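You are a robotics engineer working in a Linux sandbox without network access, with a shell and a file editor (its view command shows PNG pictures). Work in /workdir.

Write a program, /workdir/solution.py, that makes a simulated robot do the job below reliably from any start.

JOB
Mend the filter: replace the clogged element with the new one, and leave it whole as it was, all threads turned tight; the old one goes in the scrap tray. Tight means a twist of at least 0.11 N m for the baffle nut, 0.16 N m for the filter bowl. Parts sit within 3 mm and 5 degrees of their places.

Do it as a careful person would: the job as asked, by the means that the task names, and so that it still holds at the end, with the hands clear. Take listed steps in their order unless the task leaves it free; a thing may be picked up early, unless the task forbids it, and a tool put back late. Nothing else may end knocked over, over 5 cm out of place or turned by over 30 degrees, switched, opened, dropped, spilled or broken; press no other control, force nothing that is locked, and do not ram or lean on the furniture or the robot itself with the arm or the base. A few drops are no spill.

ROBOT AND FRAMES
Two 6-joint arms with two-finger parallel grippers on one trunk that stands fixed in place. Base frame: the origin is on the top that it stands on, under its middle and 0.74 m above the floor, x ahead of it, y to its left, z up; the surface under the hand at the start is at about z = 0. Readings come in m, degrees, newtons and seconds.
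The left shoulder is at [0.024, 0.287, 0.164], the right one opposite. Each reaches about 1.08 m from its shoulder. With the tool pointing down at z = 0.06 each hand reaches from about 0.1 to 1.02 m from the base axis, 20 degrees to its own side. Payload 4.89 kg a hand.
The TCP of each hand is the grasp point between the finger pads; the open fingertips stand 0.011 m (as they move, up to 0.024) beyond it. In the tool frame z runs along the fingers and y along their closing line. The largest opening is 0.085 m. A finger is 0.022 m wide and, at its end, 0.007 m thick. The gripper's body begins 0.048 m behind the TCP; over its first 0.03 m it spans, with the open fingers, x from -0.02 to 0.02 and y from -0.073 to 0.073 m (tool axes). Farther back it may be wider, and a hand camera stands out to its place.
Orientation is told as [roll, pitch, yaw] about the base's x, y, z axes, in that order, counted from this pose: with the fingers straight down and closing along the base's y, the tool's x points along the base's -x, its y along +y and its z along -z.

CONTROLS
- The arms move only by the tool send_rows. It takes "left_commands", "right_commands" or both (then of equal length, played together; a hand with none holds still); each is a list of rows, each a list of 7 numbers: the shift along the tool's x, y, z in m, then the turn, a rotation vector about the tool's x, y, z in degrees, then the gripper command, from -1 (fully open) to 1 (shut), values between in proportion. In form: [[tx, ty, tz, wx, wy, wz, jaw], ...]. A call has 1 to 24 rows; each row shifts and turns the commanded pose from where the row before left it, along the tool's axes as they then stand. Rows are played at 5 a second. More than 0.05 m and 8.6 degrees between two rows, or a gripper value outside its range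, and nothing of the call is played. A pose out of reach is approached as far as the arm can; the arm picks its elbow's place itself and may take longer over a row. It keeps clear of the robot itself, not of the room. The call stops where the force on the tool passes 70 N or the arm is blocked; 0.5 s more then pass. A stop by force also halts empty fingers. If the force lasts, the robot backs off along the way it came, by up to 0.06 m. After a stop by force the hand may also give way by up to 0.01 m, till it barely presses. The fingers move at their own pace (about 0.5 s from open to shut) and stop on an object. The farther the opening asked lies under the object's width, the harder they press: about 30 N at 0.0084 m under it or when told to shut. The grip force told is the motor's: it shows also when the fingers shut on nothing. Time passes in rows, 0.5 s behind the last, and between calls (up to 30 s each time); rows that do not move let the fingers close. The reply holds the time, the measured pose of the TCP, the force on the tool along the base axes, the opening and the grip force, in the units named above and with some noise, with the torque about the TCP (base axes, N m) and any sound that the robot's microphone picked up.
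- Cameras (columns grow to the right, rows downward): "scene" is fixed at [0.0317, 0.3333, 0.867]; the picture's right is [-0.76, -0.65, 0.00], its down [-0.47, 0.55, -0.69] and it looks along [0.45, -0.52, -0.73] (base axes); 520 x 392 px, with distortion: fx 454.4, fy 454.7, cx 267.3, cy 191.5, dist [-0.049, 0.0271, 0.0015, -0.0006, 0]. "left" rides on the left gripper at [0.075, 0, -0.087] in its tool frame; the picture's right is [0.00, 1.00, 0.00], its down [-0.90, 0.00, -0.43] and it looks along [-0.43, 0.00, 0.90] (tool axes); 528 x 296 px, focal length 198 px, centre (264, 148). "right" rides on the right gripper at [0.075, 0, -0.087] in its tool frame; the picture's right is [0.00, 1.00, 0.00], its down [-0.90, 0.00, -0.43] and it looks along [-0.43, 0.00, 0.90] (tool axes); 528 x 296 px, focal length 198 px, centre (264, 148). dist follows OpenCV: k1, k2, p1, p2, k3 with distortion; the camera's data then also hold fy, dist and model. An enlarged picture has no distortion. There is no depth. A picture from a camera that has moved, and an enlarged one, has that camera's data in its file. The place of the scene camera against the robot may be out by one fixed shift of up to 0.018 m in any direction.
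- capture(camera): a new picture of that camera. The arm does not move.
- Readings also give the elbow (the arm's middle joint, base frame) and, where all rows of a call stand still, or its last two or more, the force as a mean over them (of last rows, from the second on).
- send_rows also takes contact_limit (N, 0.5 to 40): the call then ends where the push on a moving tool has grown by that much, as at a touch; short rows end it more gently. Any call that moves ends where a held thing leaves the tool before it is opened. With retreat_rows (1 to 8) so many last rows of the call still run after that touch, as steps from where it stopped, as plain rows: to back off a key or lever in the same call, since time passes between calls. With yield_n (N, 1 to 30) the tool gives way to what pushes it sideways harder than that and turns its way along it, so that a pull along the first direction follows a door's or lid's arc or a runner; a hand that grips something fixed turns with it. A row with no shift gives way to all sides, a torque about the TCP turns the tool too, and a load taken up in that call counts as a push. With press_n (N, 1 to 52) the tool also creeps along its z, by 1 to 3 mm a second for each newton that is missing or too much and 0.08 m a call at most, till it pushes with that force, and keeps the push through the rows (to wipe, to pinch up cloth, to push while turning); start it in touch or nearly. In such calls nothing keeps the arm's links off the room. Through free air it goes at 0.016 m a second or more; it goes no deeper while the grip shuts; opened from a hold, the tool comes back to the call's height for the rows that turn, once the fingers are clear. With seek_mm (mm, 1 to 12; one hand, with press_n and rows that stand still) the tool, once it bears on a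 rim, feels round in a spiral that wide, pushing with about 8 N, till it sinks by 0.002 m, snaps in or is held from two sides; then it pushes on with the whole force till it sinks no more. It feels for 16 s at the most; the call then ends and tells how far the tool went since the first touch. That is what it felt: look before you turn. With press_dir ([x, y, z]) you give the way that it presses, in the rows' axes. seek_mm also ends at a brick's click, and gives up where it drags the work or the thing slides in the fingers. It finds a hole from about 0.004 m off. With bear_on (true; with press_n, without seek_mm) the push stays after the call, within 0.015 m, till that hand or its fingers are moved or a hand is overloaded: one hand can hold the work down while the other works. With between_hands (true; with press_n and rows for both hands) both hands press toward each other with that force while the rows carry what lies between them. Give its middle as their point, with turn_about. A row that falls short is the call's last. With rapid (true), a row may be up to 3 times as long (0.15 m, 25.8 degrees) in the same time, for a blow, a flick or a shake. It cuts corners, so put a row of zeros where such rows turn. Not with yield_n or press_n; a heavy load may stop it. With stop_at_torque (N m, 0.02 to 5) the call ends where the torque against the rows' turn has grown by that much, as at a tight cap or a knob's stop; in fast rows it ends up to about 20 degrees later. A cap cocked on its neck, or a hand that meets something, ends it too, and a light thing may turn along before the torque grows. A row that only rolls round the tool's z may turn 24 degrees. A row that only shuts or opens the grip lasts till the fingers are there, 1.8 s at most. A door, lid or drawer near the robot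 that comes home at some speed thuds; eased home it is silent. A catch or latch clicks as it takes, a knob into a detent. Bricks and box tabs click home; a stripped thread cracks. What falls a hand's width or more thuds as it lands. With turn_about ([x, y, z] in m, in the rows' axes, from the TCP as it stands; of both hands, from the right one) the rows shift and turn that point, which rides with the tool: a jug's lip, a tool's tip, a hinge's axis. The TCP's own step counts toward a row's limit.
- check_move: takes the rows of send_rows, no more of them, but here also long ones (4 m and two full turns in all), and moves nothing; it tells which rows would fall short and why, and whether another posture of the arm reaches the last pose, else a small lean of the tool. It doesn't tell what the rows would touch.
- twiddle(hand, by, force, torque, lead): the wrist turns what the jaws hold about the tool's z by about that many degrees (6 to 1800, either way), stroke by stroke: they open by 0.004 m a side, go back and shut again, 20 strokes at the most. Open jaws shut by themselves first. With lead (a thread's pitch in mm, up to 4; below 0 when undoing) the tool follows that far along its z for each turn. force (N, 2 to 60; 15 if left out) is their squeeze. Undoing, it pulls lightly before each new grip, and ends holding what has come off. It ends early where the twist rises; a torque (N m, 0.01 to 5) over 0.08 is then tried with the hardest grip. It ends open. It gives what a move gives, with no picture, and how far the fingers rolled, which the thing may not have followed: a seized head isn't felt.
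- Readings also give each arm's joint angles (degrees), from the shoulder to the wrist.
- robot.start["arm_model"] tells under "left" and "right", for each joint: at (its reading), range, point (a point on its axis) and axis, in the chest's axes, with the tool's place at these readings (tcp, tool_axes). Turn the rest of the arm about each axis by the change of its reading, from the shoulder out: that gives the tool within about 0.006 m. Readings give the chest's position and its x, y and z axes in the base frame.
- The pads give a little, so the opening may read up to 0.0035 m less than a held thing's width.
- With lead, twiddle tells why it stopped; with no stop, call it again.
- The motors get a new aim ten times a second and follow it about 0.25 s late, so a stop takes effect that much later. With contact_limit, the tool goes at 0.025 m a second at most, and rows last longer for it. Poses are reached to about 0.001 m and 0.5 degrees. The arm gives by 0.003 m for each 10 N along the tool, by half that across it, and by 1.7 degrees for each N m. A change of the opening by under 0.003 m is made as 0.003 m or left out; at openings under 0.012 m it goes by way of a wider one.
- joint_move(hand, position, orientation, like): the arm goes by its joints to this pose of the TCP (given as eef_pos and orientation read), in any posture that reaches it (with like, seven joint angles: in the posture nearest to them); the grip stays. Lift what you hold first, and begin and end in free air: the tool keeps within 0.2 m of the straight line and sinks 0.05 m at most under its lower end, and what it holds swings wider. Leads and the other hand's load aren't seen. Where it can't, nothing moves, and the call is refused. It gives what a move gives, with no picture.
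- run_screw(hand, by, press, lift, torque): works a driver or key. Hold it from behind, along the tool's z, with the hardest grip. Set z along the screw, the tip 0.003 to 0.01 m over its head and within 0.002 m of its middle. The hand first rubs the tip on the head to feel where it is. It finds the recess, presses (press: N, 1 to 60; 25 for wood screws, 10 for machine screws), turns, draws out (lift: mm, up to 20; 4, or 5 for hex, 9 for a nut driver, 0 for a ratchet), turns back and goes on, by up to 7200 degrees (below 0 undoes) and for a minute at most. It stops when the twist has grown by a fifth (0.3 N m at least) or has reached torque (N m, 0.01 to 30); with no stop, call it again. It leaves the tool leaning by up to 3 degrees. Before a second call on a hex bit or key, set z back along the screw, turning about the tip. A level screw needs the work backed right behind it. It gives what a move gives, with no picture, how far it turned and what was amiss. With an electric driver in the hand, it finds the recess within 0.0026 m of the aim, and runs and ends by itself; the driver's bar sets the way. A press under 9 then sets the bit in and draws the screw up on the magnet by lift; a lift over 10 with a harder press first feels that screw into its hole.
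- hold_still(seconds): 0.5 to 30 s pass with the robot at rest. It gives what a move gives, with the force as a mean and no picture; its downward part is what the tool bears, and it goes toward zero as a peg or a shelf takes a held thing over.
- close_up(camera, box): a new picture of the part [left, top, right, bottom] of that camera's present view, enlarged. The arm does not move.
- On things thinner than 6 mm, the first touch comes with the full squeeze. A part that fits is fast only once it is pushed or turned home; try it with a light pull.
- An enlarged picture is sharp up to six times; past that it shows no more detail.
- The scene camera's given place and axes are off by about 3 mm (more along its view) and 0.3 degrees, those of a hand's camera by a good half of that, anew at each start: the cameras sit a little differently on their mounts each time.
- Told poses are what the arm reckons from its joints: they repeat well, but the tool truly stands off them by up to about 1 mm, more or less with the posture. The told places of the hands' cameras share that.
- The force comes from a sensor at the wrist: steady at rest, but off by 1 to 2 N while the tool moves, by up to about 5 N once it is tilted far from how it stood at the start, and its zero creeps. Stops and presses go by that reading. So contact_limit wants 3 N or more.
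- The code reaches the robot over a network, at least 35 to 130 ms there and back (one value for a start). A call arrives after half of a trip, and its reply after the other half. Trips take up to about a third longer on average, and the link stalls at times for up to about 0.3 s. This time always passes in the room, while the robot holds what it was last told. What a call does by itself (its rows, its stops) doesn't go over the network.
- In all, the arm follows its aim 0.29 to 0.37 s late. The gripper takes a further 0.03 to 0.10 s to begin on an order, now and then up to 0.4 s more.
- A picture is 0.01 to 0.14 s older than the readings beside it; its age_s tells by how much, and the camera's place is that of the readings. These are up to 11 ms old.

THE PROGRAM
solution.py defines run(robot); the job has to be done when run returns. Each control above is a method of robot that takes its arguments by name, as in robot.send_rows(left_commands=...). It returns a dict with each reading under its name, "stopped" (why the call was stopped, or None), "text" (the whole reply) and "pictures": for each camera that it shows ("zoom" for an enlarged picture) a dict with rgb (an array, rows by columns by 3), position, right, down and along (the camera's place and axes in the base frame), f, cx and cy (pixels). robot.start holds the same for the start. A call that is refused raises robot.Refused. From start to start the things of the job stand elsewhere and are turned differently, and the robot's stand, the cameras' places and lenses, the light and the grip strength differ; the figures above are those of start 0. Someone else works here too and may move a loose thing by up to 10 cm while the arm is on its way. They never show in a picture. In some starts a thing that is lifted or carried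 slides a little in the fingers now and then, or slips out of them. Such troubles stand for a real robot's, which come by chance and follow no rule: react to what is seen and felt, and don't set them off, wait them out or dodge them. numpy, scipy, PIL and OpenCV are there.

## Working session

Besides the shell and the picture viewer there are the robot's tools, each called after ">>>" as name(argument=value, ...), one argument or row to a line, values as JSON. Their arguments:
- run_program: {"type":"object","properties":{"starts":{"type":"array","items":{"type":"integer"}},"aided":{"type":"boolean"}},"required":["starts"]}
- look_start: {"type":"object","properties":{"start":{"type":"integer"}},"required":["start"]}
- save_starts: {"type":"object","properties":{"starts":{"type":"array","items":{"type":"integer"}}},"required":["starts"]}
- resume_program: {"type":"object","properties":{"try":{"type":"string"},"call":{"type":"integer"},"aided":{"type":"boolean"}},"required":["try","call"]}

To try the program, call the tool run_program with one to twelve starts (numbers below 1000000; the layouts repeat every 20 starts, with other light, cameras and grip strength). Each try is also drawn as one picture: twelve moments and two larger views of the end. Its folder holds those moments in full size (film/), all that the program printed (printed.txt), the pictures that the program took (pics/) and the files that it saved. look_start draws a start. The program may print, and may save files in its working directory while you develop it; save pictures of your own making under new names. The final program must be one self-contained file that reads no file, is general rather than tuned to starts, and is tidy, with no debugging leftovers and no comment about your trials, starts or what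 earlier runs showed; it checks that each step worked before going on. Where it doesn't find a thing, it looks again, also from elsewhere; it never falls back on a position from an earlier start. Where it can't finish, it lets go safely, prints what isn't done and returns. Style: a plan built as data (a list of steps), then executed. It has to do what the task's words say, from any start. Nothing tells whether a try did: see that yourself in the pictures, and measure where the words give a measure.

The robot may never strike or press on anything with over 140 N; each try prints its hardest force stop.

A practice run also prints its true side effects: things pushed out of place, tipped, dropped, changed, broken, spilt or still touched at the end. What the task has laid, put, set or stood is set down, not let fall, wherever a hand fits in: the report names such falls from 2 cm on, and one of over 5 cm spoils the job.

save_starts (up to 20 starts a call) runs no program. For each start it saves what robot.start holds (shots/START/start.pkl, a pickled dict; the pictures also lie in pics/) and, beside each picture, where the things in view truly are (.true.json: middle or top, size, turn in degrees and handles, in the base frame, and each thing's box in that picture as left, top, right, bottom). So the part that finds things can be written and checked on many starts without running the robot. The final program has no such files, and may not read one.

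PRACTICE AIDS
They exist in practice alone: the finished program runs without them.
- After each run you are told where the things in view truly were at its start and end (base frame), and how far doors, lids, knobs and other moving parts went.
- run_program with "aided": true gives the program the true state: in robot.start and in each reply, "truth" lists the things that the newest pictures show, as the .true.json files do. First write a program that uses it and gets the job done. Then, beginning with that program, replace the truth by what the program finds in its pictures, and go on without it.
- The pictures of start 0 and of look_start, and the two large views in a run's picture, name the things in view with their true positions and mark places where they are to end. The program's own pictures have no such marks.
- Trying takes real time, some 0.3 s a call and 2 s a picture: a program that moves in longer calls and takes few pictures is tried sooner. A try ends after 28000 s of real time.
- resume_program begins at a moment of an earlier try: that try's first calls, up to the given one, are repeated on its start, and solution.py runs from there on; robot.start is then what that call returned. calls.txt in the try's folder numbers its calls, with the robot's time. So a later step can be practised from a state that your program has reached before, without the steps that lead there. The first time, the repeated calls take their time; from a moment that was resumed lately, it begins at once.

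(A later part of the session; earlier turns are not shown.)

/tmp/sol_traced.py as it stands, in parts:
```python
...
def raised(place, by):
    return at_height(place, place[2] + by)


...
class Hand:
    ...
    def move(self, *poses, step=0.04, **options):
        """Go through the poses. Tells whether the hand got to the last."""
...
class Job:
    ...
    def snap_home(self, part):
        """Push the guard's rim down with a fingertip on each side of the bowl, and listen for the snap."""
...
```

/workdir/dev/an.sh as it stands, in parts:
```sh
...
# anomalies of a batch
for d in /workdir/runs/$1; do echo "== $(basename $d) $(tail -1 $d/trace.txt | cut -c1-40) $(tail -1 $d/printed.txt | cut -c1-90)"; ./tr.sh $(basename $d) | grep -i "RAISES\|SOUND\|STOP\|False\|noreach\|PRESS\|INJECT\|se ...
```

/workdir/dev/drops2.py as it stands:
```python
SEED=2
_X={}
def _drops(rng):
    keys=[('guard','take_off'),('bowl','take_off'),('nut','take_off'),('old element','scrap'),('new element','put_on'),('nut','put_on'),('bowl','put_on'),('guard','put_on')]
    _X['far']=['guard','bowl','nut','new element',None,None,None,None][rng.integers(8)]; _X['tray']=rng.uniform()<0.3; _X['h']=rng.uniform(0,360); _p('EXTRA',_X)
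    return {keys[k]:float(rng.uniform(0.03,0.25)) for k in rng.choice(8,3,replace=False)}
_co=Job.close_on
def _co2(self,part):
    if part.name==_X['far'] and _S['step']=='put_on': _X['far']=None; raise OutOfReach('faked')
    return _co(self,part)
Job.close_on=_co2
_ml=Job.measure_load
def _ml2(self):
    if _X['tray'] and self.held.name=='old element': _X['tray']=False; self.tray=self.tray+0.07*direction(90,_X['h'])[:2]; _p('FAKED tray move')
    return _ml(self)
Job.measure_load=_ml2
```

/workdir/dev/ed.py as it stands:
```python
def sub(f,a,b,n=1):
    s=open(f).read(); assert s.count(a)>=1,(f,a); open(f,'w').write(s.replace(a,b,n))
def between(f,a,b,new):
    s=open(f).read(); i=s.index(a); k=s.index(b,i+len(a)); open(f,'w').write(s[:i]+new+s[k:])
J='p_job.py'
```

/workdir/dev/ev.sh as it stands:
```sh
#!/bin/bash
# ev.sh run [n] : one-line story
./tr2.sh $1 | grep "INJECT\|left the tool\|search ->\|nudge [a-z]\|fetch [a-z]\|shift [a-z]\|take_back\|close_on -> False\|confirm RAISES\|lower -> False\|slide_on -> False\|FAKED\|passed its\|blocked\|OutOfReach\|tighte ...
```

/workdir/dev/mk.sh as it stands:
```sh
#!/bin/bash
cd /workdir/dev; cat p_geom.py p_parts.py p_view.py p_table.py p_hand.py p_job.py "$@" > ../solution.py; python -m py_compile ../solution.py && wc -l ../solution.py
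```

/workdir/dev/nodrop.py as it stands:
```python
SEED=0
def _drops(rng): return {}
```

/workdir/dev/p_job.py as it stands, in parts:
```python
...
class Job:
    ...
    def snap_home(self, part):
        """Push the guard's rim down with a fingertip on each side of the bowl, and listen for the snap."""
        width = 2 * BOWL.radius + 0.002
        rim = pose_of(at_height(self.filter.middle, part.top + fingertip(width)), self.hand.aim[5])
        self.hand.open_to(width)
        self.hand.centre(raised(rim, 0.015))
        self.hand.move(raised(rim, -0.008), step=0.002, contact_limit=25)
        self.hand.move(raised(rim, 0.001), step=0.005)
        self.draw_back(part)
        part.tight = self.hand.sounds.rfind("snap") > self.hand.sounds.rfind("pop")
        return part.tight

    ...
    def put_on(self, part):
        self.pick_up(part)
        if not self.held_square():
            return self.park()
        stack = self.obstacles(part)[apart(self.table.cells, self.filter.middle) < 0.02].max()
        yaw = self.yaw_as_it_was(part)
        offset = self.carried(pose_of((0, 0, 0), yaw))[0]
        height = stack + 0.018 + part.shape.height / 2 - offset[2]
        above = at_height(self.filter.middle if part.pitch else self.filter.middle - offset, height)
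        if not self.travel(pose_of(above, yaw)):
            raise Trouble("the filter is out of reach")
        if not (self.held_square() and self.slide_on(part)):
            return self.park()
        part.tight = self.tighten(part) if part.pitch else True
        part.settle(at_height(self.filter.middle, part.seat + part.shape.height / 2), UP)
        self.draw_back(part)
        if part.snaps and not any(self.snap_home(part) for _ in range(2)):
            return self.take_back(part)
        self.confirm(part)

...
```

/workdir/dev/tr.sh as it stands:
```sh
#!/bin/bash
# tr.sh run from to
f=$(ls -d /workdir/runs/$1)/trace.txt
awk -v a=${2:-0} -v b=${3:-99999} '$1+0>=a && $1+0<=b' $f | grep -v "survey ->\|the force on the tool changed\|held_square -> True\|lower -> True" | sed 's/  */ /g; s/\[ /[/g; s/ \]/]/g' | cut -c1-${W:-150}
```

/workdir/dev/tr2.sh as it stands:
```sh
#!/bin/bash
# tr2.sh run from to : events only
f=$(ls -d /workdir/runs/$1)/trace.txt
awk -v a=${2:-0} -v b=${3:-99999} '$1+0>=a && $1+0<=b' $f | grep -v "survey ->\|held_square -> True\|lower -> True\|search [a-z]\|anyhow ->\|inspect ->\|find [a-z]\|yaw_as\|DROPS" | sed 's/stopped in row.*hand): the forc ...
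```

```bash
cd /workdir/dev; python - <<'E'
from ed import *
sub(J,'''        self.hand.move(raised(rim, -0.008), step=0.002, contact_limit=25)
        self.hand.move(raised(rim, 0.001), step=0.005)
''','''        self.hand.move(raised(rim, -0.01), step=0.002, contact_limit=25)
''')
sub(J,"self.snap_home(part) for _ in range(2)","self.snap_home(part) for _ in range(3)")
E
./mk.sh trace.py nodrop.py; cat an.sh; cd ../runs; for k in "lower -> False" "slide_on -> False" "held_square -> False" "close_on -> False" "snap_home -> False" "tighten -> False" "PRESS" "confirm RAISES"; do echo "$k: $(grep -c "$k" 031*/trace.txt 026*/trace.txt | grep -v ':0' | sed 's#/trace.txt##; s/_start/_/' | tr '\n' ' ')"; done
```

```text
1403 ../solution.py
#!/bin/bash
# anomalies of a batch
for d in /workdir/runs/$1; do echo "== $(basename $d) $(tail -1 $d/trace.txt | cut -c1-40) $(tail -1 $d/printed.txt | cut -c1-90)"; ./tr.sh $(basename $d) | grep -i "RAISES\|SOUND\|STOP\|False\|noreach\|PRESS\|INJECT\|search ->\|Traceback" | grep -v "heard: pop\|heard: snap\|pick_up RAISES\|park RAISES" | sed 's/stopped in row.*hand)://; s/the commanded pose.*now the//' | awk 'NR>1' | head -${2:-10} | cut -c1-${W:-125}; done
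lower -> False: 
slide_on -> False: 
held_square -> False: 031_106:4 031_108:1 031_113:5 031_114:1 031_115:1 026_74:1 026_79:1 
close_on -> False: 
snap_home -> False: 031_106:2 031_113:4 
tighten -> False: 
PRESS: 031_111:1 031_112:1 026_70:1 026_76:1 026_82:1 
confirm RAISES: 031_109:1 031_110:1 031_113:2 026_75:2 026_79:3 026_85:1 
```

>>> run_program(
  starts=[118,119,120,121,122,123,124,125,126,127,128,129],
  aided=true,
)

```text
start 118: the program ran to its end; ended at 979 s after 347 calls; force stops 0; side effects: none; picture: runs/034_start118/film.png
truly, at the start (base frame, m): new element middle [0.218, -0.151, 0.018], turned -13.0 degrees; filter bowl middle [0.298, -0.05, 0.081], turned -90.0 degrees; bowl guard middle [0.298, -0.05, 0.065], turned -90.0 degrees; scrap tray top [0.307, 0.105, 0.004], turned -61.0 degrees; pallet leaflet middle [0.577, -0.5, 0.133], turned -90.0 degrees; filter leaflet middle [0.532, -0.039, 0.133], turned -98.0 degrees; pallet plate middle [0.268, -0.3, 0.022], turned -86.0 degrees; scrap tray middle [0.307, 0.105, 0.015], turned -61.0 degrees; pallet foot middle [0.198, -0.46, 0.021], turned -90.0 degrees
truly, at the end (base frame, m): filter bowl middle [0.298, -0.05, 0.081], turned -90.0 degrees; bowl guard middle [0.298, -0.05, 0.065], turned -90.0 degrees; clogged element middle [0.306, 0.106, 0.022], turned -60.0 degrees; scrap tray top [0.307, 0.105, 0.004], turned -61.0 degrees; filter leaflet middle [0.532, -0.039, 0.133], turned -98.0 degrees; scrap tray middle [0.307, 0.105, 0.015], turned -61.0 degrees; pallet plate middle [0.268, -0.3, 0.022], turned -86.0 degrees
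The filter is mended.

start 119: the program ran to its end; ended at 972 s after 359 calls; force stops 0; side effects: none; picture: runs/034_start119/film.png
truly, at the start (base frame, m): new element middle [0.212, 0.021, 0.018], turned 83.0 degrees; filter bowl middle [0.348, 0.0, 0.081], turned -90.0 degrees; bowl guard middle [0.348, 0.0, 0.065], turned -90.0 degrees; scrap tray top [0.309, 0.18, 0.004], turned -58.0 degrees; filter leaflet middle [0.552, 0.029, 0.133], turned -91.0 degrees; pallet plate middle [0.318, -0.25, 0.022], turned -86.0 degrees; scrap tray middle [0.309, 0.18, 0.015], turned -58.0 degrees
truly, at the end (base frame, m): filter bowl middle [0.348, 0.0, 0.081], turned -146.0 degrees; bowl guard middle [0.348, 0.0, 0.065], turned -90.0 degrees; clogged element middle [0.307, 0.178, 0.022], turned -90.0 degrees; scrap tray top [0.309, 0.18, 0.004], turned -58.0 degrees; filter leaflet middle [0.552, 0.029, 0.133], turned -91.0 degrees; scrap tray middle [0.309, 0.18, 0.015], turned -58.0 degrees; pallet plate middle [0.318, -0.25, 0.022], turned -86.0 degrees
The filter is mended.

start 120: the program ran to its end; ended at 999 s after 362 calls; force stops 0; side effects: none; picture: runs/034_start120/film.png
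truly, at the start (base frame, m): new element middle [0.287, -0.059, 0.018], turned -81.0 degrees; filter bowl middle [0.348, -0.1, 0.081], turned -90.0 degrees; bowl guard middle [0.348, -0.1, 0.065], turned -90.0 degrees; scrap tray top [0.335, 0.103, 0.004], turned -90.0 degrees; pallet leaflet middle [0.626, -0.55, 0.133], turned -90.0 degrees; filter leaflet middle [0.588, -0.074, 0.133], turned -94.0 degrees; pallet plate middle [0.318, -0.35, 0.022], turned -86.0 degrees; scrap tray middle [0.335, 0.103, 0.015], turned -90.0 degrees
truly, at the end (base frame, m): new element middle [0.349, -0.1, 0.063], turned -77.0 degrees; filter bowl middle [0.348, -0.1, 0.081], turned -123.0 degrees; bowl guard middle [0.348, -0.1, 0.065], turned -95.0 degrees; clogged element middle [0.334, 0.098, 0.022], turned -90.0 degrees; scrap tray top [0.335, 0.103, 0.004], turned -90.0 degrees; filter leaflet middle [0.588, -0.074, 0.133], turned -94.0 degrees; scrap tray middle [0.335, 0.103, 0.015], turned -90.0 degrees; pallet plate middle [0.318, -0.35, 0.022], turned -86.0 degrees
The filter is mended.

start 121: the program ran to its end; ended at 987 s after 383 calls; force stops 0; side effects: none; picture: runs/034_start121/film.png
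truly, at the start (base frame, m): new element middle [0.26, -0.125, 0.018], turned -101.0 degrees; filter bowl middle [0.348, -0.1, 0.081], turned -90.0 degrees; bowl guard middle [0.348, -0.1, 0.065], turned -90.0 degrees; scrap tray top [0.309, 0.121, 0.004], turned -65.0 degrees; pallet leaflet middle [0.626, -0.55, 0.133], turned -90.0 degrees; filter leaflet middle [0.539, -0.071, 0.133], turned -92.0 degrees; pallet plate middle [0.318, -0.35, 0.022], turned -86.0 degrees; scrap tray middle [0.309, 0.121, 0.015], turned -65.0 degrees
truly, at the end (base frame, m): filter bowl middle [0.348, -0.1, 0.081], turned 76.0 degrees; bowl guard middle [0.348, -0.1, 0.065], turned -30.0 degrees; clogged element middle [0.309, 0.121, 0.022], turned -90.0 degrees; scrap tray top [0.309, 0.121, 0.004], turned -65.0 degrees; filter leaflet middle [0.539, -0.071, 0.133], turned -92.0 degrees; scrap tray middle [0.309, 0.121, 0.015], turned -65.0 degrees; pallet plate middle [0.318, -0.35, 0.022], turned -86.0 degrees
The filter is mended.

start 122: the program ran to its end; ended at 945 s after 325 calls; force stops 0; side effects: none; picture: runs/034_start122/film.png
truly, at the start (base frame, m): new element middle [0.337, -0.08, 0.018], turned 45.0 degrees; filter bowl middle [0.348, 0.0, 0.081], turned -90.0 degrees; bowl guard middle [0.348, 0.0, 0.065], turned -90.0 degrees; scrap tray top [0.281, 0.171, 0.004], turned -54.0 degrees; pallet leaflet middle [0.627, -0.45, 0.133], turned -90.0 degrees; filter leaflet middle [0.606, 0.007, 0.133], turned -97.0 degrees; pallet plate middle [0.318, -0.25, 0.022], turned -86.0 degrees
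truly, at the end (base frame, m): filter bowl middle [0.348, 0.0, 0.081], turned -89.0 degrees; bowl guard middle [0.348, 0.0, 0.065], turned -90.0 degrees; clogged element middle [0.281, 0.169, 0.022], turned -90.0 degrees; scrap tray top [0.281, 0.171, 0.004], turned -54.0 degrees; filter leaflet middle [0.606, 0.007, 0.133], turned -97.0 degrees; scrap tray middle [0.281, 0.171, 0.015], turned -54.0 degrees; pallet plate middle [0.318, -0.25, 0.022], turned -86.0 degrees
The filter is mended.

start 123: the program ran to its end; ended at 928 s after 362 calls; force stops 0; side effects: none; picture: runs/034_start123/film.png
truly, at the start (base frame, m): new element middle [0.369, -0.033, 0.018], turned 80.0 degrees; filter bowl middle [0.348, 0.05, 0.081], turned -90.0 degrees; bowl guard middle [0.348, 0.05, 0.065], turned -90.0 degrees; scrap tray top [0.314, 0.212, 0.004], turned -118.0 degrees; pallet leaflet middle [0.627, -0.4, 0.133], turned -90.0 degrees; filter leaflet middle [0.585, 0.133, 0.133], turned -89.0 degrees; pallet plate middle [0.318, -0.2, 0.022], turned -86.0 degrees
truly, at the end (base frame, m): filter bowl middle [0.348, 0.05, 0.081], turned -85.0 degrees; bowl guard middle [0.348, 0.05, 0.065], turned -89.0 degrees; clogged element middle [0.31, 0.209, 0.022], turned -90.0 degrees; scrap tray top [0.314, 0.212, 0.004], turned -118.0 degrees; filter leaflet middle [0.585, 0.133, 0.133], turned -89.0 degrees; scrap tray middle [0.314, 0.212, 0.015], turned -118.0 degrees; pallet plate middle [0.318, -0.2, 0.022], turned -86.0 degrees
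The filter is mended.

start 124: the program ran to its end; ended at 1000 s after 376 calls; force stops 0; side effects: none; picture: runs/034_start124/film.png
truly, at the start (base frame, m): new element middle [0.357, -0.122, 0.018], turned -100.0 degrees; filter bowl middle [0.298, -0.05, 0.081], turned -90.0 degrees; bowl guard middle [0.298, -0.05, 0.065], turned -90.0 degrees; scrap tray top [0.29, 0.158, 0.004], turned -91.0 degrees; filter leaflet middle [0.523, -0.016, 0.133], turned -92.0 degrees; pallet leaflet middle [0.576, -0.5, 0.133], turned -90.0 degrees; pallet plate middle [0.268, -0.3, 0.022], turned -86.0 degrees; scrap tray middle [0.29, 0.158, 0.015], turned -91.0 degrees
truly, at the end (base frame, m): new element middle [0.299, -0.05, 0.063], turned -162.0 degrees; filter bowl middle [0.298, -0.05, 0.081], turned -86.0 degrees; bowl guard middle [0.298, -0.05, 0.065], turned -90.0 degrees; clogged element middle [0.291, 0.152, 0.022], turned -90.0 degrees; scrap tray top [0.29, 0.158, 0.004], turned -91.0 degrees; filter leaflet middle [0.523, -0.016, 0.133], turned -92.0 degrees; scrap tray middle [0.29, 0.158, 0.015], turned -91.0 degrees; pallet plate middle [0.268, -0.3, 0.022], turned -86.0 degrees
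The filter is mended.

start 125: the program ran to its end; ended at 987 s after 359 calls; force stops 0; side effects: none; picture: runs/034_start125/film.png
truly, at the start (base frame, m): new element middle [0.31, -0.116, 0.018], turned -152.0 degrees; filter bowl middle [0.348, -0.05, 0.081], turned -90.0 degrees; bowl guard middle [0.348, -0.05, 0.065], turned -90.0 degrees; filter leaflet middle [0.543, 0.023, 0.133], turned -99.0 degrees; pallet leaflet middle [0.626, -0.5, 0.133], turned -90.0 degrees; pallet plate middle [0.318, -0.3, 0.022], turned -86.0 degrees; pallet foot middle [0.248, -0.46, 0.021], turned -90.0 degrees; pallet foot middle [0.248, -0.54, 0.021], turned -90.0 degrees
truly, at the end (base frame, m): filter bowl middle [0.348, -0.05, 0.081], turned -88.0 degrees; bowl guard middle [0.348, -0.05, 0.065], turned -90.0 degrees; clogged element middle [0.199, 0.025, 0.022], turned -90.0 degrees; scrap tray top [0.203, 0.026, 0.004], turned -94.0 degrees; filter leaflet middle [0.543, 0.023, 0.133], turned -99.0 degrees; scrap tray middle [0.203, 0.026, 0.015], turned -94.0 degrees; pallet plate middle [0.318, -0.3, 0.022], turned -86.0 degrees
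The filter is mended.

start 126: the program ran to its end; ended at 1019 s after 398 calls; force stops 0; side effects: none; picture: runs/034_start126/film.png
truly, at the start (base frame, m): filter bowl middle [0.348, 0.05, 0.081], turned -90.0 degrees; bowl guard middle [0.348, 0.05, 0.065], turned -90.0 degrees; pallet leaflet middle [0.627, -0.4, 0.133], turned -90.0 degrees; filter leaflet middle [0.535, 0.135, 0.133], turned -99.0 degrees; pallet plate middle [0.318, -0.2, 0.022], turned -86.0 degrees
truly, at the end (base frame, m): filter bowl middle [0.348, 0.05, 0.081], turned -86.0 degrees; bowl guard middle [0.348, 0.05, 0.065], turned -89.0 degrees; clogged element middle [0.233, 0.122, 0.022], turned -90.0 degrees; scrap tray top [0.233, 0.123, 0.004], turned -109.0 degrees; filter leaflet middle [0.535, 0.135, 0.133], turned -99.0 degrees; scrap tray middle [0.233, 0.123, 0.015], turned -109.0 degrees; pallet plate middle [0.318, -0.2, 0.022], turned -86.0 degrees
The filter is mended.

start 127: the program ran to its end; ended at 1067 s after 426 calls; force stops 0; side effects: none; picture: runs/034_start127/film.png
truly, at the start (base frame, m): new element middle [0.239, -0.183, 0.018], turned -17.0 degrees; filter bowl middle [0.298, -0.05, 0.081], turned -90.0 degrees; bowl guard middle [0.298, -0.05, 0.065], turned -90.0 degrees; scrap tray top [0.263, 0.162, 0.004], turned -64.0 degrees; filter leaflet middle [0.501, -0.056, 0.133], turned -91.0 degrees; pallet leaflet middle [0.576, -0.5, 0.133], turned -90.0 degrees; scrap tray middle [0.263, 0.162, 0.015], turned -64.0 degrees; pallet plate middle [0.268, -0.3, 0.022], turned -86.0 degrees
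truly, at the end (base frame, m): filter bowl middle [0.298, -0.05, 0.081], turned -86.0 degrees; bowl guard middle [0.298, -0.05, 0.065], turned -90.0 degrees; clogged element middle [0.263, 0.159, 0.022], turned -60.0 degrees; scrap tray top [0.263, 0.162, 0.004], turned -64.0 degrees; filter leaflet middle [0.501, -0.056, 0.133], turned -91.0 degrees; scrap tray middle [0.263, 0.162, 0.015], turned -64.0 degrees; pallet plate middle [0.268, -0.3, 0.022], turned -86.0 degrees
The filter is mended.

start 128: the program ran to its end; ended at 1096 s after 449 calls; force stops 0; side effects: none; picture: runs/034_start128/film.png
truly, at the start (base frame, m): new element middle [0.322, 0.015, 0.018], turned 64.0 degrees; filter bowl middle [0.298, -0.05, 0.081], turned -90.0 degrees; bowl guard middle [0.298, -0.05, 0.065], turned -90.0 degrees; scrap tray top [0.144, 0.053, 0.004], turned -101.0 degrees; filter leaflet middle [0.521, -0.009, 0.133], turned -99.0 degrees; pallet leaflet middle [0.576, -0.5, 0.133], turned -90.0 degrees; pallet plate middle [0.268, -0.3, 0.022], turned -86.0 degrees
truly, at the end (base frame, m): filter bowl middle [0.298, -0.05, 0.081], turned -86.0 degrees; bowl guard middle [0.298, -0.05, 0.065], turned -89.0 degrees; clogged element middle [0.143, 0.054, 0.022], turned -120.0 degrees; scrap tray top [0.144, 0.053, 0.004], turned -101.0 degrees; filter leaflet middle [0.521, -0.009, 0.133], turned -99.0 degrees; scrap tray middle [0.144, 0.053, 0.015], turned -101.0 degrees; pallet plate middle [0.268, -0.3, 0.022], turned -86.0 degrees
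The filter is mended.

start 129: the program ran to its end; ended at 966 s after 347 calls; force stops 0; side effects: none; picture: runs/034_start129/film.png
truly, at the start (base frame, m): new element middle [0.304, -0.116, 0.018], turned 106.0 degrees; filter bowl middle [0.348, -0.05, 0.081], turned -90.0 degrees; bowl guard middle [0.348, -0.05, 0.065], turned -90.0 degrees; scrap tray top [0.26, 0.1, 0.004], turned -109.0 degrees; filter leaflet middle [0.563, 0.067, 0.133], turned -88.0 degrees; pallet leaflet middle [0.627, -0.5, 0.133], turned -90.0 degrees; pallet plate middle [0.318, -0.3, 0.022], turned -86.0 degrees; scrap tray middle [0.26, 0.1, 0.015], turned -109.0 degrees
truly, at the end (base frame, m): filter bowl middle [0.348, -0.05, 0.081], turned 106.0 degrees; bowl guard middle [0.348, -0.05, 0.065], turned -90.0 degrees; clogged element middle [0.262, 0.099, 0.022], turned -90.0 degrees; scrap tray top [0.26, 0.1, 0.004], turned -109.0 degrees; filter leaflet middle [0.563, 0.067, 0.133], turned -88.0 degrees; scrap tray middle [0.26, 0.1, 0.015], turned -109.0 degrees; pallet plate middle [0.318, -0.3, 0.022], turned -86.0 degrees
The filter is mended.
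```

```bash
cd /workdir/runs; for k in "lower -> False" "slide_on -> False" "held_square -> False" "close_on -> False" "snap_home -> False" "tighten -> False" "PRESS" "confirm RAISES" "left the tool"; do echo "$k: $(grep -c "$k" 034*/trace.txt | grep -v ':0' | sed 's#/trace.txt##; s/_start/_/' | tr '\n' ' ')"; done; grep -h -B1 "held_square -> False" 034*/trace.txt 031_start1{08,14,15}/trace.txt | grep measure | cut -c1-150;  grep -h "PRESS" -B2 -A3 034*/trace.txt 031*/trace.txt | cut -c1-330 | head -40
```

```text
lower -> False: 
slide_on -> False: 
held_square -> False: 034_124:1 034_127:1 
close_on -> False: 
snap_home -> False: 
tighten -> False: 
PRESS: 
confirm RAISES: 034_126:1 034_127:1 
left the tool: 034_121:1 034_128:2 
 555.4   measure_load -> True [-2.7  0.4 22.7] [ 0.26 -0.   -0.96] err [ 0.2 -0.9  1.1] tilt 0/0 q 0.42
 648.4   measure_load -> True [ 2.8 -0.  22.6] [-0.26 -0.   -0.97] err [ 0.6 -0.2 -0.7] tilt 0/0 q 0.70
 594.8   measure_load -> True [-2.2  0.1 22.4] [ 0.26  0.   -0.97] err [ 0.3 -0.2 -0. ] tilt 0/0 q 0.62
 551.0   measure_load -> True [ 3.  -0.1 22.8] [-0.26 -0.   -0.97] err [ 0.2 -0.2 -0.3] tilt 0/0 q 0.70
 550.7   measure_load -> True [-2.6  0.1 21.6] [ 0.26  0.   -0.97] err [-0.4  0.1 -0.9] tilt 0/0 q 0.63
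 558.7    STOP send_rows stopped in row 14 (right hand): the force on the tool changed by as much as was asked; the [0.3502, 0.0001, 0.1145] [-0.5, 0.8, -0.5]
 566.9    STOP send_rows stopped in row 4 (right hand): it sank and bears again, or is held from two sides; the com [0.3492, 0.0001, 0.0847] [1.0, 0.7, 0.6]
 566.9    PRESS ['t: 566.9', 'right_eef_pos: [0.3492, 0.0001, 0.0847]', 'right_orientation: [0.0, -0.4, -0.1]', 'right_force: [1.0, 0.7, 0.6]', 'right_mean force: [-0.21, 0.55, 2.55]', 'right_wrist_torque: [-0.08, 0.05, -0.01]', 'right_opening: 0.0297', 'right_grasp_force: 35.2', "right joints allow a turn about the tool's z of:
 570.8    STOP send_rows stopped in row 5 (right hand): the force on the tool changed by as much as was asked; the  [0.3494, -0.0001, 0.0847] [0.4, 0.7, 1.4]
 570.8   slide_on -> True 
 574.4   confirm ->  [ 0.3484 -0.0001  0.0625] err [ 1.4 -0.1 -0.5] tilt 0/0 q 0.73
--
 550.8    STOP send_rows stopped in row 13 (right hand): the force on the tool changed by as much as was asked; the [0.3481, 0.0002, 0.115] [-1.0, -0.3, -0.1]
 557.8    STOP send_rows stopped in row 4 (right hand): it sank and bears again, or is held from two sides; the com [0.3471, -0.001, 0.0855] [-0.1, 1.2, 0.4]
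 557.8    PRESS ['t: 557.8', 'right_eef_pos: [0.3471, -0.001, 0.0855]', 'right_orientation: [0.4, -0.2, 0.2]', 'right_force: [-0.1, 1.2, 0.4]', 'right_mean force: [-0.61, -0.2, 2.12]', 'right_wrist_torque: [-0.05, -0.06, 0.0]', 'right_opening: 0.029', 'right_grasp_force: 37.9', "right joints allow a turn about the tool's z of: [
 564.1    STOP send_rows stopped in row 5 (right hand): the force on the tool changed by as much as was asked; the  [0.3481, 0.0002, 0.0855] [-0.3, 0.4, 0.5]
 564.1   slide_on -> True 
 567.4   confirm ->  [ 0.3482 -0.0001  0.0633] err [ 0.2 -0.1  0.3] tilt 0/0 q 0.71
```

```bash
cd /workdir/dev; cat drops1.py; ./mk.sh trace.py drops2.py
```

```text
SEED=1
def _drops(rng):
    keys=[('guard','take_off'),('bowl','take_off'),('nut','take_off'),('old element','scrap'),('new element','put_on'),('nut','put_on'),('bowl','put_on'),('guard','put_on')]
    return {keys[k]:float(rng.uniform(0.03,0.25)) for k in rng.choice(8,2,replace=False)}
1417 ../solution.py
```

>>> run_program(
  starts=[96,100,101,103,130,131,132,133,134,135,136,137],
  aided=true,
)

```text
start 96: the program ran to its end; ended at 1436 s after 686 calls; force stops 0; side effects: none; picture: runs/035_start96/film.png
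truly, at the start (base frame, m): new element middle [0.195, -0.09, 0.018], turned 132.0 degrees; filter bowl middle [0.298, -0.1, 0.081], turned -90.0 degrees; bowl guard middle [0.298, -0.1, 0.065], turned -90.0 degrees; scrap tray top [0.198, 0.086, 0.004], turned -88.0 degrees; pallet leaflet middle [0.576, -0.55, 0.133], turned -90.0 degrees; filter leaflet middle [0.55, 0.022, 0.133], turned -92.0 degrees
truly, at the end (base frame, m): filter bowl middle [0.298, -0.1, 0.081], turned -11.0 degrees; bowl guard middle [0.298, -0.1, 0.065], turned -90.0 degrees; clogged element middle [0.197, 0.083, 0.022], turned 118.0 degrees; scrap tray top [0.198, 0.086, 0.004], turned -89.0 degrees; filter leaflet middle [0.55, 0.022, 0.133], turned -92.0 degrees; scrap tray middle [0.198, 0.086, 0.015], turned -89.0 degrees; pallet plate middle [0.268, -0.35, 0.022], turned -86.0 degrees
The filter is mended.

start 100: the program ran to its end; ended at 1284 s after 625 calls; force stops 0; side effects: none; picture: runs/035_start100/film.png
truly, at the start (base frame, m): new element middle [0.287, -0.059, 0.018], turned -81.0 degrees; filter bowl middle [0.348, -0.1, 0.081], turned -90.0 degrees; bowl guard middle [0.348, -0.1, 0.065], turned -90.0 degrees; scrap tray top [0.335, 0.103, 0.004], turned -90.0 degrees; filter leaflet middle [0.588, -0.074, 0.133], turned -94.0 degrees; scrap tray middle [0.335, 0.103, 0.015], turned -90.0 degrees; pallet plate middle [0.318, -0.35, 0.022], turned -86.0 degrees; pallet leaflet middle [0.627, -0.55, 0.133], turned -90.0 degrees
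truly, at the end (base frame, m): filter bowl middle [0.348, -0.1, 0.081], turned 48.0 degrees; bowl guard middle [0.348, -0.1, 0.065], turned -31.0 degrees; clogged element middle [0.334, 0.1, 0.022], turned -90.0 degrees; scrap tray top [0.335, 0.103, 0.004], turned -90.0 degrees; filter leaflet middle [0.588, -0.074, 0.133], turned -94.0 degrees; scrap tray middle [0.335, 0.103, 0.015], turned -90.0 degrees; pallet plate middle [0.318, -0.35, 0.022], turned -86.0 degrees
The filter is mended.

start 101: the program ran to its end; ended at 806 s after 675 calls; force stops 0; side effects: none; picture: runs/035_start101/film.png
truly, at the start (base frame, m): new element middle [0.26, -0.125, 0.018], turned -101.0 degrees; filter bowl middle [0.348, -0.1, 0.081], turned -90.0 degrees; bowl guard middle [0.348, -0.1, 0.065], turned -90.0 degrees; scrap tray top [0.309, 0.121, 0.004], turned -65.0 degrees; pallet leaflet middle [0.627, -0.55, 0.133], turned -90.0 degrees; filter leaflet middle [0.539, -0.071, 0.133], turned -92.0 degrees; scrap tray middle [0.309, 0.121, 0.015], turned -65.0 degrees
truly, at the end (base frame, m): filter bowl middle [0.198, 0.05, 0.045], turned -118.0 degrees; clogged element middle [0.437, 0.288, 0.018], turned -103.0 degrees; scrap tray top [0.308, 0.123, 0.004], turned -65.0 degrees; scrap tray middle [0.308, 0.123, 0.015], turned -65.0 degrees
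Stopped: the table can't be looked over. Not done: put the clogged element in the scrap tray; fit the new element; screw the baffle nut on tight; screw the bowl on tight; put the guard back.

start 103: the program ran to its end; ended at 4321 s after 3449 calls; force stops 0; side effects: none; picture: runs/035_start103/film.png
truly, at the start (base frame, m): new element middle [0.369, -0.033, 0.018], turned 80.0 degrees; filter bowl middle [0.348, 0.05, 0.081], turned -90.0 degrees; bowl guard middle [0.348, 0.05, 0.065], turned -90.0 degrees; scrap tray top [0.314, 0.211, 0.004], turned -118.0 degrees; pallet leaflet middle [0.627, -0.4, 0.133], turned -90.0 degrees; filter leaflet middle [0.586, 0.132, 0.133], turned -89.0 degrees; pallet plate middle [0.318, -0.2, 0.022], turned -86.0 degrees; scrap tray middle [0.314, 0.211, 0.015], turned -118.0 degrees
truly, at the end (base frame, m): new element middle [0.504, -0.428, 0.015], turned 108.0 degrees; baffle nut middle [0.296, -0.06, 0.008], turned 92.0 degrees; filter bowl middle [0.236, 0.064, 0.045], turned -58.0 degrees; bowl guard middle [0.185, -0.018, 0.029], turned 87.0 degrees; clogged element middle [0.314, 0.209, 0.022], turned -135.0 degrees; scrap tray top [0.314, 0.212, 0.004], turned -118.0 degrees; filter leaflet middle [0.611, 0.136, 0.133], turned -84.0 degrees; pallet plate middle [0.318, -0.2, 0.022], turned -86.0 degrees; pallet leaflet middle [0.636, -0.401, 0.133], turned -92.0 degrees
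Stopped: it keeps going wrong with the new element. Not done: fit the new element; screw the baffle nut on tight; screw the bowl on tight; put the guard back.

start 130: the program ran to its end; ended at 2163 s after 1209 calls; force stops 0; side effects: none; picture: runs/035_start130/film.png
truly, at the start (base frame, m): new element middle [0.28, -0.129, 0.018], turned 62.0 degrees; filter bowl middle [0.298, -0.05, 0.081], turned -90.0 degrees; bowl guard middle [0.298, -0.05, 0.065], turned -90.0 degrees; scrap tray top [0.134, 0.066, 0.004], turned -101.0 degrees; filter leaflet middle [0.487, -0.018, 0.133], turned -92.0 degrees; pallet leaflet middle [0.576, -0.5, 0.133], turned -90.0 degrees
truly, at the end (base frame, m): filter bowl middle [0.298, -0.05, 0.081], turned -102.0 degrees; bowl guard middle [0.298, -0.05, 0.065], turned -90.0 degrees; clogged element middle [0.133, 0.065, 0.022], turned -116.0 degrees; scrap tray top [0.134, 0.066, 0.004], turned -101.0 degrees; filter leaflet middle [0.487, -0.018, 0.133], turned -92.0 degrees; scrap tray middle [0.134, 0.066, 0.015], turned -101.0 degrees; pallet plate middle [0.268, -0.3, 0.022], turned -86.0 degrees
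The filter is mended.

start 131: the program ran to its end; ended at 1224 s after 554 calls; force stops 0; side effects: none; picture: runs/035_start131/film.png
truly, at the start (base frame, m): new element middle [0.238, -0.071, 0.018], turned 97.0 degrees; filter bowl middle [0.348, 0.0, 0.081], turned -90.0 degrees; bowl guard middle [0.348, 0.0, 0.065], turned -90.0 degrees; scrap tray top [0.381, 0.191, 0.004], turned -87.0 degrees; filter leaflet middle [0.577, 0.05, 0.133], turned -81.0 degrees; scrap tray middle [0.381, 0.191, 0.015], turned -87.0 degrees; pallet plate middle [0.318, -0.25, 0.022], turned -86.0 degrees
truly, at the end (base frame, m): filter bowl middle [0.348, 0.0, 0.081], turned -165.0 degrees; bowl guard middle [0.348, 0.0, 0.065], turned -150.0 degrees; clogged element middle [0.379, 0.194, 0.022], turned 172.0 degrees; scrap tray top [0.381, 0.194, 0.004], turned -88.0 degrees; filter leaflet middle [0.577, 0.05, 0.133], turned -81.0 degrees; scrap tray middle [0.381, 0.194, 0.015], turned -88.0 degrees; pallet plate middle [0.318, -0.25, 0.022], turned -86.0 degrees
The filter is mended.

start 132: the program ran to its end; ended at 1441 s after 691 calls; force stops 0; side effects: none; picture: runs/035_start132/film.png
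truly, at the start (base frame, m): filter bowl middle [0.348, 0.0, 0.081], turned -90.0 degrees; bowl guard middle [0.348, 0.0, 0.065], turned -90.0 degrees; scrap tray top [0.259, 0.171, 0.004], turned -102.0 degrees; filter leaflet middle [0.577, 0.102, 0.133], turned -89.0 degrees; scrap tray middle [0.259, 0.171, 0.015], turned -102.0 degrees; pallet leaflet middle [0.627, -0.45, 0.133], turned -90.0 degrees; pallet plate middle [0.318, -0.25, 0.022], turned -86.0 degrees
truly, at the end (base frame, m): filter bowl middle [0.348, 0.0, 0.081], turned -119.0 degrees; bowl guard middle [0.348, 0.0, 0.065], turned -30.0 degrees; clogged element middle [0.258, 0.167, 0.022], turned -78.0 degrees; scrap tray top [0.259, 0.171, 0.004], turned -102.0 degrees; filter leaflet middle [0.577, 0.102, 0.133], turned -89.0 degrees; scrap tray middle [0.259, 0.171, 0.015], turned -102.0 degrees; pallet plate middle [0.318, -0.25, 0.022], turned -86.0 degrees
The filter is mended.

start 133: the program ran to its end; ended at 1731 s after 920 calls; force stops 0; side effects: none; picture: runs/035_start133/film.png
truly, at the start (base frame, m): new element middle [0.277, -0.137, 0.018], turned 135.0 degrees; filter bowl middle [0.298, -0.05, 0.081], turned -90.0 degrees; bowl guard middle [0.298, -0.05, 0.065], turned -90.0 degrees; scrap tray top [0.267, 0.105, 0.004], turned -109.0 degrees; filter leaflet middle [0.499, 0.076, 0.133], turned -95.0 degrees; pallet leaflet middle [0.576, -0.5, 0.133], turned -90.0 degrees; scrap tray middle [0.267, 0.105, 0.015], turned -109.0 degrees; pallet plate middle [0.268, -0.3, 0.022], turned -86.0 degrees
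truly, at the end (base frame, m): filter bowl middle [0.298, -0.05, 0.081], turned -78.0 degrees; bowl guard middle [0.298, -0.05, 0.065], turned -90.0 degrees; clogged element middle [0.267, 0.104, 0.022], turned -90.0 degrees; scrap tray top [0.267, 0.105, 0.004], turned -109.0 degrees; filter leaflet middle [0.499, 0.076, 0.133], turned -95.0 degrees; scrap tray middle [0.267, 0.105, 0.015], turned -109.0 degrees; pallet plate middle [0.268, -0.3, 0.022], turned -86.0 degrees
The filter is mended.

start 134: the program ran to its end; ended at 1234 s after 579 calls; force stops 0; side effects: none; picture: runs/035_start134/film.png
truly, at the start (base frame, m): new element middle [0.235, -0.14, 0.018], turned -164.0 degrees; filter bowl middle [0.298, 0.0, 0.081], turned -90.0 degrees; bowl guard middle [0.298, 0.0, 0.065], turned -90.0 degrees; filter leaflet middle [0.525, 0.113, 0.133], turned -75.0 degrees; pallet leaflet middle [0.577, -0.45, 0.133], turned -90.0 degrees
truly, at the end (base frame, m): filter bowl middle [0.298, 0.0, 0.081], turned 14.0 degrees; bowl guard middle [0.298, 0.0, 0.065], turned -29.0 degrees; clogged element middle [0.19, 0.132, 0.022], turned -116.0 degrees; scrap tray top [0.188, 0.131, 0.004], turned -129.0 degrees; filter leaflet middle [0.525, 0.113, 0.133], turned -75.0 degrees; scrap tray middle [0.188, 0.131, 0.015], turned -129.0 degrees; pallet plate middle [0.268, -0.25, 0.022], turned -86.0 degrees
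The filter is mended.

start 135: the program ran to its end; ended at 1633 s after 825 calls; force stops 0; side effects: none; picture: runs/035_start135/film.png
truly, at the start (base frame, m): new element middle [0.391, -0.227, 0.018], turned 39.0 degrees; filter bowl middle [0.348, -0.15, 0.081], turned -90.0 degrees; bowl guard middle [0.348, -0.15, 0.065], turned -90.0 degrees; pallet leaflet middle [0.626, -0.6, 0.133], turned -90.0 degrees; filter leaflet middle [0.633, -0.07, 0.133], turned -91.0 degrees
truly, at the end (base frame, m): new element middle [0.347, -0.15, 0.063], turned 100.0 degrees; filter bowl middle [0.348, -0.15, 0.081], turned -82.0 degrees; bowl guard middle [0.348, -0.15, 0.065], turned -149.0 degrees; clogged element middle [0.181, -0.113, 0.022], turned 106.0 degrees; scrap tray top [0.181, -0.114, 0.004], turned 64.0 degrees; scrap tray middle [0.181, -0.114, 0.015], turned 64.0 degrees; filter leaflet middle [0.633, -0.07, 0.133], turned -91.0 degrees; pallet plate middle [0.318, -0.4, 0.022], turned -86.0 degrees
The filter is mended.

start 136: the program ran to its end; ended at 1630 s after 1160 calls; force stops 0; side effects: none; picture: runs/035_start136/film.png
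truly, at the start (base frame, m): new element middle [0.195, -0.09, 0.018], turned 132.0 degrees; filter bowl middle [0.298, -0.1, 0.081], turned -90.0 degrees; bowl guard middle [0.298, -0.1, 0.065], turned -90.0 degrees; scrap tray top [0.198, 0.086, 0.004], turned -88.0 degrees; filter leaflet middle [0.55, 0.023, 0.133], turned -92.0 degrees; pallet leaflet middle [0.577, -0.55, 0.133], turned -90.0 degrees; pallet plate middle [0.268, -0.35, 0.022], turned -86.0 degrees
truly, at the end (base frame, m): new element middle [0.195, -0.09, 0.018], turned 132.0 degrees; baffle nut middle [0.27, -0.037, 0.012], turned -103.0 degrees; filter bowl middle [0.32, 0.02, 0.045], turned -158.0 degrees; bowl guard middle [0.376, 0.254, 0.029], turned -90.0 degrees; clogged element middle [0.298, -0.1, 0.063], turned -90.0 degrees; scrap tray top [0.198, 0.086, 0.004], turned -88.0 degrees; scrap tray middle [0.198, 0.086, 0.015], turned -88.0 degrees; filter leaflet middle [0.55, 0.023, 0.133], turned -92.0 degrees; pallet leaflet middle [0.577, -0.55, 0.133], turned -90.0 degrees
Stopped: the nut is nowhere to be seen. Not done: unscrew the baffle nut; put the clogged element in the scrap tray; fit the new element; screw the baffle nut on tight; screw the bowl on tight; put the guard back.

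start 137: the program ran to its end; ended at 1615 s after 858 calls; force stops 0; side effects: none; picture: runs/035_start137/film.png
truly, at the start (base frame, m): new element middle [0.216, -0.192, 0.018], turned -71.0 degrees; filter bowl middle [0.248, -0.1, 0.081], turned -90.0 degrees; bowl guard middle [0.248, -0.1, 0.065], turned -90.0 degrees; scrap tray top [0.103, -0.17, 0.004], turned 92.0 degrees; filter leaflet middle [0.47, -0.089, 0.133], turned -100.0 degrees; pallet leaflet middle [0.526, -0.55, 0.133], turned -90.0 degrees; pallet plate middle [0.218, -0.35, 0.022], turned -86.0 degrees; pad holder middle [0.258, -0.74, 0.007], turned -90.0 degrees
truly, at the end (base frame, m): filter bowl middle [0.248, -0.1, 0.081], turned -90.0 degrees; bowl guard middle [0.248, -0.1, 0.065], turned 30.0 degrees; clogged element middle [0.113, -0.171, 0.022], turned -90.0 degrees; scrap tray top [0.103, -0.17, 0.004], turned 92.0 degrees; filter leaflet middle [0.478, -0.09, 0.133], turned -102.0 degrees; scrap tray middle [0.103, -0.17, 0.015], turned 92.0 degrees; pallet plate middle [0.218, -0.35, 0.022], turned -86.0 degrees
The filter is mended.
```

```bash
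cd /workdir/dev; for s in 101 103 136 137 130; do echo "== $s"; ./ev.sh 035_start$s 45; done; tail -32 ../runs/035_start101/trace.txt | cut -c1-200
```

```text
== 101
553 INJold element, scrap) [0.341, -0.063, 0.151] |601 [0.398 0.005 0.014] 90/90|695 [0.465 0.260 0.016] 90/90|783 approach RAISES OutOfReach the hand cant get t|783 close_on RAISES OutOfReach the hand cant get t|783 pick_up RAISES OutOfReach the hand cant get th|783 fetch old element|801 shift old element|
== 103
94 INJguard, take_off) [0.289, 0.050, 0.192] 0.0|142 [0.257 0.089 0.028] 90/90|615 INJold element, scrap) [0.337, 0.097, 0.151] 0|663 [0.338 0.230 0.022] 0/0|726 INJnew element, put_on) [0.349, 0.039, 0.150] |806 None|870 [0.494 0.295 0.030] 61/90|885 cf!|966 None|1045 [0.528 -0.205 0.041] 56/90|1054 cf!|1131 None|1210 None|1210 shift guard|1321 [0.504 -0.041 0.037] 59/90|1331 cf!|1403 [0.485 0.311 0.045] 78/90|1421 cf!|1505 None|1584 [0.488 0.282 0.040] 61/90|1593 cf!|1658 [0.545 -0.208 0.020] 89/90|1667 cf!|1747 None|1829 None|1829 shift guard|1927 [0.505 -0.040 0.035] 60/90 (old)|1937 cf!|2012 None|2088 [0.488 0.282 0.040] 61/90 (old)|2097 cf!|2170 None|2247 [0.537 -0.206 0.044] 88/90 (old)|2256 cf!|2333 None|2415 None|2415 shift guard|2510 [0.505 -0.041 0.036] 59/90|2519 cf!|2595 None|2675 [0.500 0.269 0.020] 61/90|2685 cf!|2746 [0.485 0.311 0.045] 77/90|2764 cf!|2835 [0.537 -0.206 0.044] 88/90|
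== 136
99 INJguard, take_off) [0.297, -0.100, 0.149] 0.0|153 [0.298 -0.100 0.065] 0/0|174 SLIP [0.298, -0.100, 0.164] [-0.5, -0.2, 0.3]|224 [0.297 -0.100 0.065] 0/0|245 SLIP [0.298, -0.100, 0.142] [0.2, 0.4, -2.9]|295 [0.298 -0.099 0.064] 0/0|752 INJnut, take_off) [0.243, 0.043, 0.086] 0.0|843 None|927 None|927 shift guard|1052 None|1135 [0.196 -0.497 0.008] 180/17|1135 approach RAISES OutOfReach the hand cant get |1135 close_on RAISES OutOfReach the hand cant get |1135 pick_up RAISES OutOfReach the hand cant get t|1135 fetch nut|1162 shift nut|1243 None|1323 None|1323 shift guard|1452 None|1537 None|1623 None|
== 137
95 INJguard, take_off) [0.232, -0.089, 0.190] 0.0|146 [0.247 -0.1 0.064] 0/0|588 pick_up RAISES OutOfReach faked|588 fetch new element|593 shift new element|644 [0.215 -0.190 0.015] 0/0|774 INJnut, put_on) [0.254, -0.013, 0.111] 0.0|830 [0.315 -0.020 0.007] 180/180|852 x|910 [0.316 -0.020 0.007] 180/180|974 STOP send_rows the arm was blocked (forearm on|974 x|1028 [0.355 0.185 0.013] 110/111|1459 INJguard, put_on) [0.235, -0.090, 0.190] 0.0|1510 [0.144 0.064 0.028] 90/90|
== 130
112 INJguard, take_off) [0.212, -0.013, 0.150] 0.0|166 [0.222 0.006 0.028] 0/0|309 SLIP [0.185, -0.084, 0.103] [-2.6, -0.6, 15.9]|369 [0.184 -0.084 0.044] 0/0|384 SLIP [0.298, -0.050, 0.127] [-0.1, 0.0, 0.1]|437 [0.298 -0.050 0.075] 179/0|522 [0.298 -0.05 0.076] 180/0|537 cf!|592 [0.298 -0.05 0.075] 179/0|592 nudge nut|661 [0.298 -0.050 0.076] 177/0|746 [0.298 -0.05 0.076] 179/0|760 cf!|815 [0.298 -0.050 0.076] 179/0|815 nudge nut|885 [0.298 -0.050 0.075] 180/0|898 cf!|951 [0.298 -0.050 0.076] 177/0|963 cf!|1016 [0.298 -0.05 0.076] 179/0|1016 nudge nut|1087 [0.298 -0.050 0.076] 180/0|1101 cf!|1156 [0.298 -0.050 0.088] 0/0|1421 INJold element, scrap) [0.284, -0.040, 0.15] |1472 [0.298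 -0.050 0.062] 0/0|1541 SLIP [0.279, -0.129, 0.100] [0.2, -0.1, 0.4]|1597 [0.291 -0.136 0.018] 0/0|1835 pick_up RAISES OutOfReach faked|1835 fetch bowl|1840 shift bowl|1900 [0.098 -0.088 0.048] 0/0|
 783.0    noreach# 151 right hand would fall short: row 1 (row 1: joint 3 at its end (1 is at the shoulder); short by 0.034 m and 0.0 degrees; another posture of the arm rea
 783.0    noreach# 161 right hand would fall short: row 1 (row 1: joint 3 at its end (1 is at the shoulder); short by 0.034 m and 0.0 degrees; another posture of the arm rea
 783.0    noreach# 171 right hand would fall short: row 1, 14, 15, 16, 17 (row 1: joint 3 at its end (1 is at the shoulder); short by 0.034 m and 0.0 degrees; another postur
 783.0    noreach# 181 right hand would fall short: row 1 (row 1: joint 3 at its end (1 is at the shoulder); short by 0.034 m and 0.0 degrees; another posture of the arm rea
 783.0    noreach# 191 right hand would fall short: row 1 (row 1: joint 3 at its end (1 is at the shoulder); short by 0.034 m and 0.0 degrees; another posture of the arm rea
 783.0    noreach# 201 right hand would fall short: row 1 (row 1: joint 3 at its end (1 is at the shoulder); short by 0.034 m and 0.0 degrees; another posture of the arm rea
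 783.0    noreach# 211 right hand would fall short: row 1 (row 1: joint 3 at its end (1 is at the shoulder); short by 0.034 m and 0.0 degrees; another posture of the arm rea
 783.0    noreach# 221 right hand would fall short: row 1 (row 1: joint 3 at its end (1 is at the shoulder); short by 0.034 m and 0.0 degrees; another posture of the arm rea
 783.0    noreach# 231 right hand would fall short: row 1 (row 1: joint 3 at its end (1 is at the shoulder); short by 0.034 m and 0.0 degrees; another posture of the arm rea
 783.0    noreach# 241 right hand would fall short: row 1 (row 1: joint 3 at its end (1 is at the shoulder); short by 0.034 m and 0.0 degrees; another posture of the arm rea
 783.0    noreach# 251 right hand would fall short: row 1 (row 1: joint 3 at its end (1 is at the shoulder); short by 0.034 m and 0.0 degrees; another posture of the arm rea
 783.0    noreach# 261 right hand would fall short: row 1 (row 1: joint 3 at its end (1 is at the shoulder); short by 0.034 m and 0.0 degrees; another posture of the arm rea
 783.0    noreach# 271 right hand would fall short: row 1 (row 1: joint 3 at its end (1 is at the shoulder); short by 0.034 m and 0.0 degrees; another posture of the arm rea
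 783.0    noreach# 281 right hand would fall short: row 1 (row 1: joint 3 at its end (1 is at the shoulder); short by 0.034 m and 0.0 degrees; another posture of the arm rea
 783.0    noreach# 291 right hand would fall short: row 1 (row 1: joint 3 at its end (1 is at the shoulder); short by 0.034 m and 0.0 degrees; another posture of the arm rea
 783.0    noreach# 301 right hand would fall short: row 1, 10, 11, 12 (row 1: joint 3 at its end (1 is at the shoulder); short by 0.034 m and 0.0 degrees; no clear posture r
 783.0    approach RAISES OutOfReach the hand can't get there with the old element
 783.0    close_on RAISES OutOfReach the hand can't get there with the old element
 783.0    pick_up RAISES OutOfReach the hand can't get there with the old element
 783.0   fetch old element
 801.2    STOP send_rows short [0.4343, 0.2927, 0.3561] [-0.4, 0.3, -0.2]
 801.2    shift old element
 801.2     carry_out take_off shifted old element
 801.2      find old element
 803.1       noreach# 311 left hand would fall short: row 4, 5, 6, 7, 8, 9, 10, 11, 12, 13 (row 4: the arm would meet the other arm; short by 0.011 m and 0.0 degrees; another p
 803.1       survey RAISES Trouble the table can't be looked over
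 803.1       find RAISES Trouble the table can't be looked over
 803.1      carry_out RAISES Trouble the table can't be looked over
 803.1     shift RAISES Trouble the table can't be looked over
 803.1    fetch RAISES Trouble the table can't be looked over
 803.1   carry_out RAISES Trouble the table can't be looked over
 805.5  END cpu 28 pics 56
```

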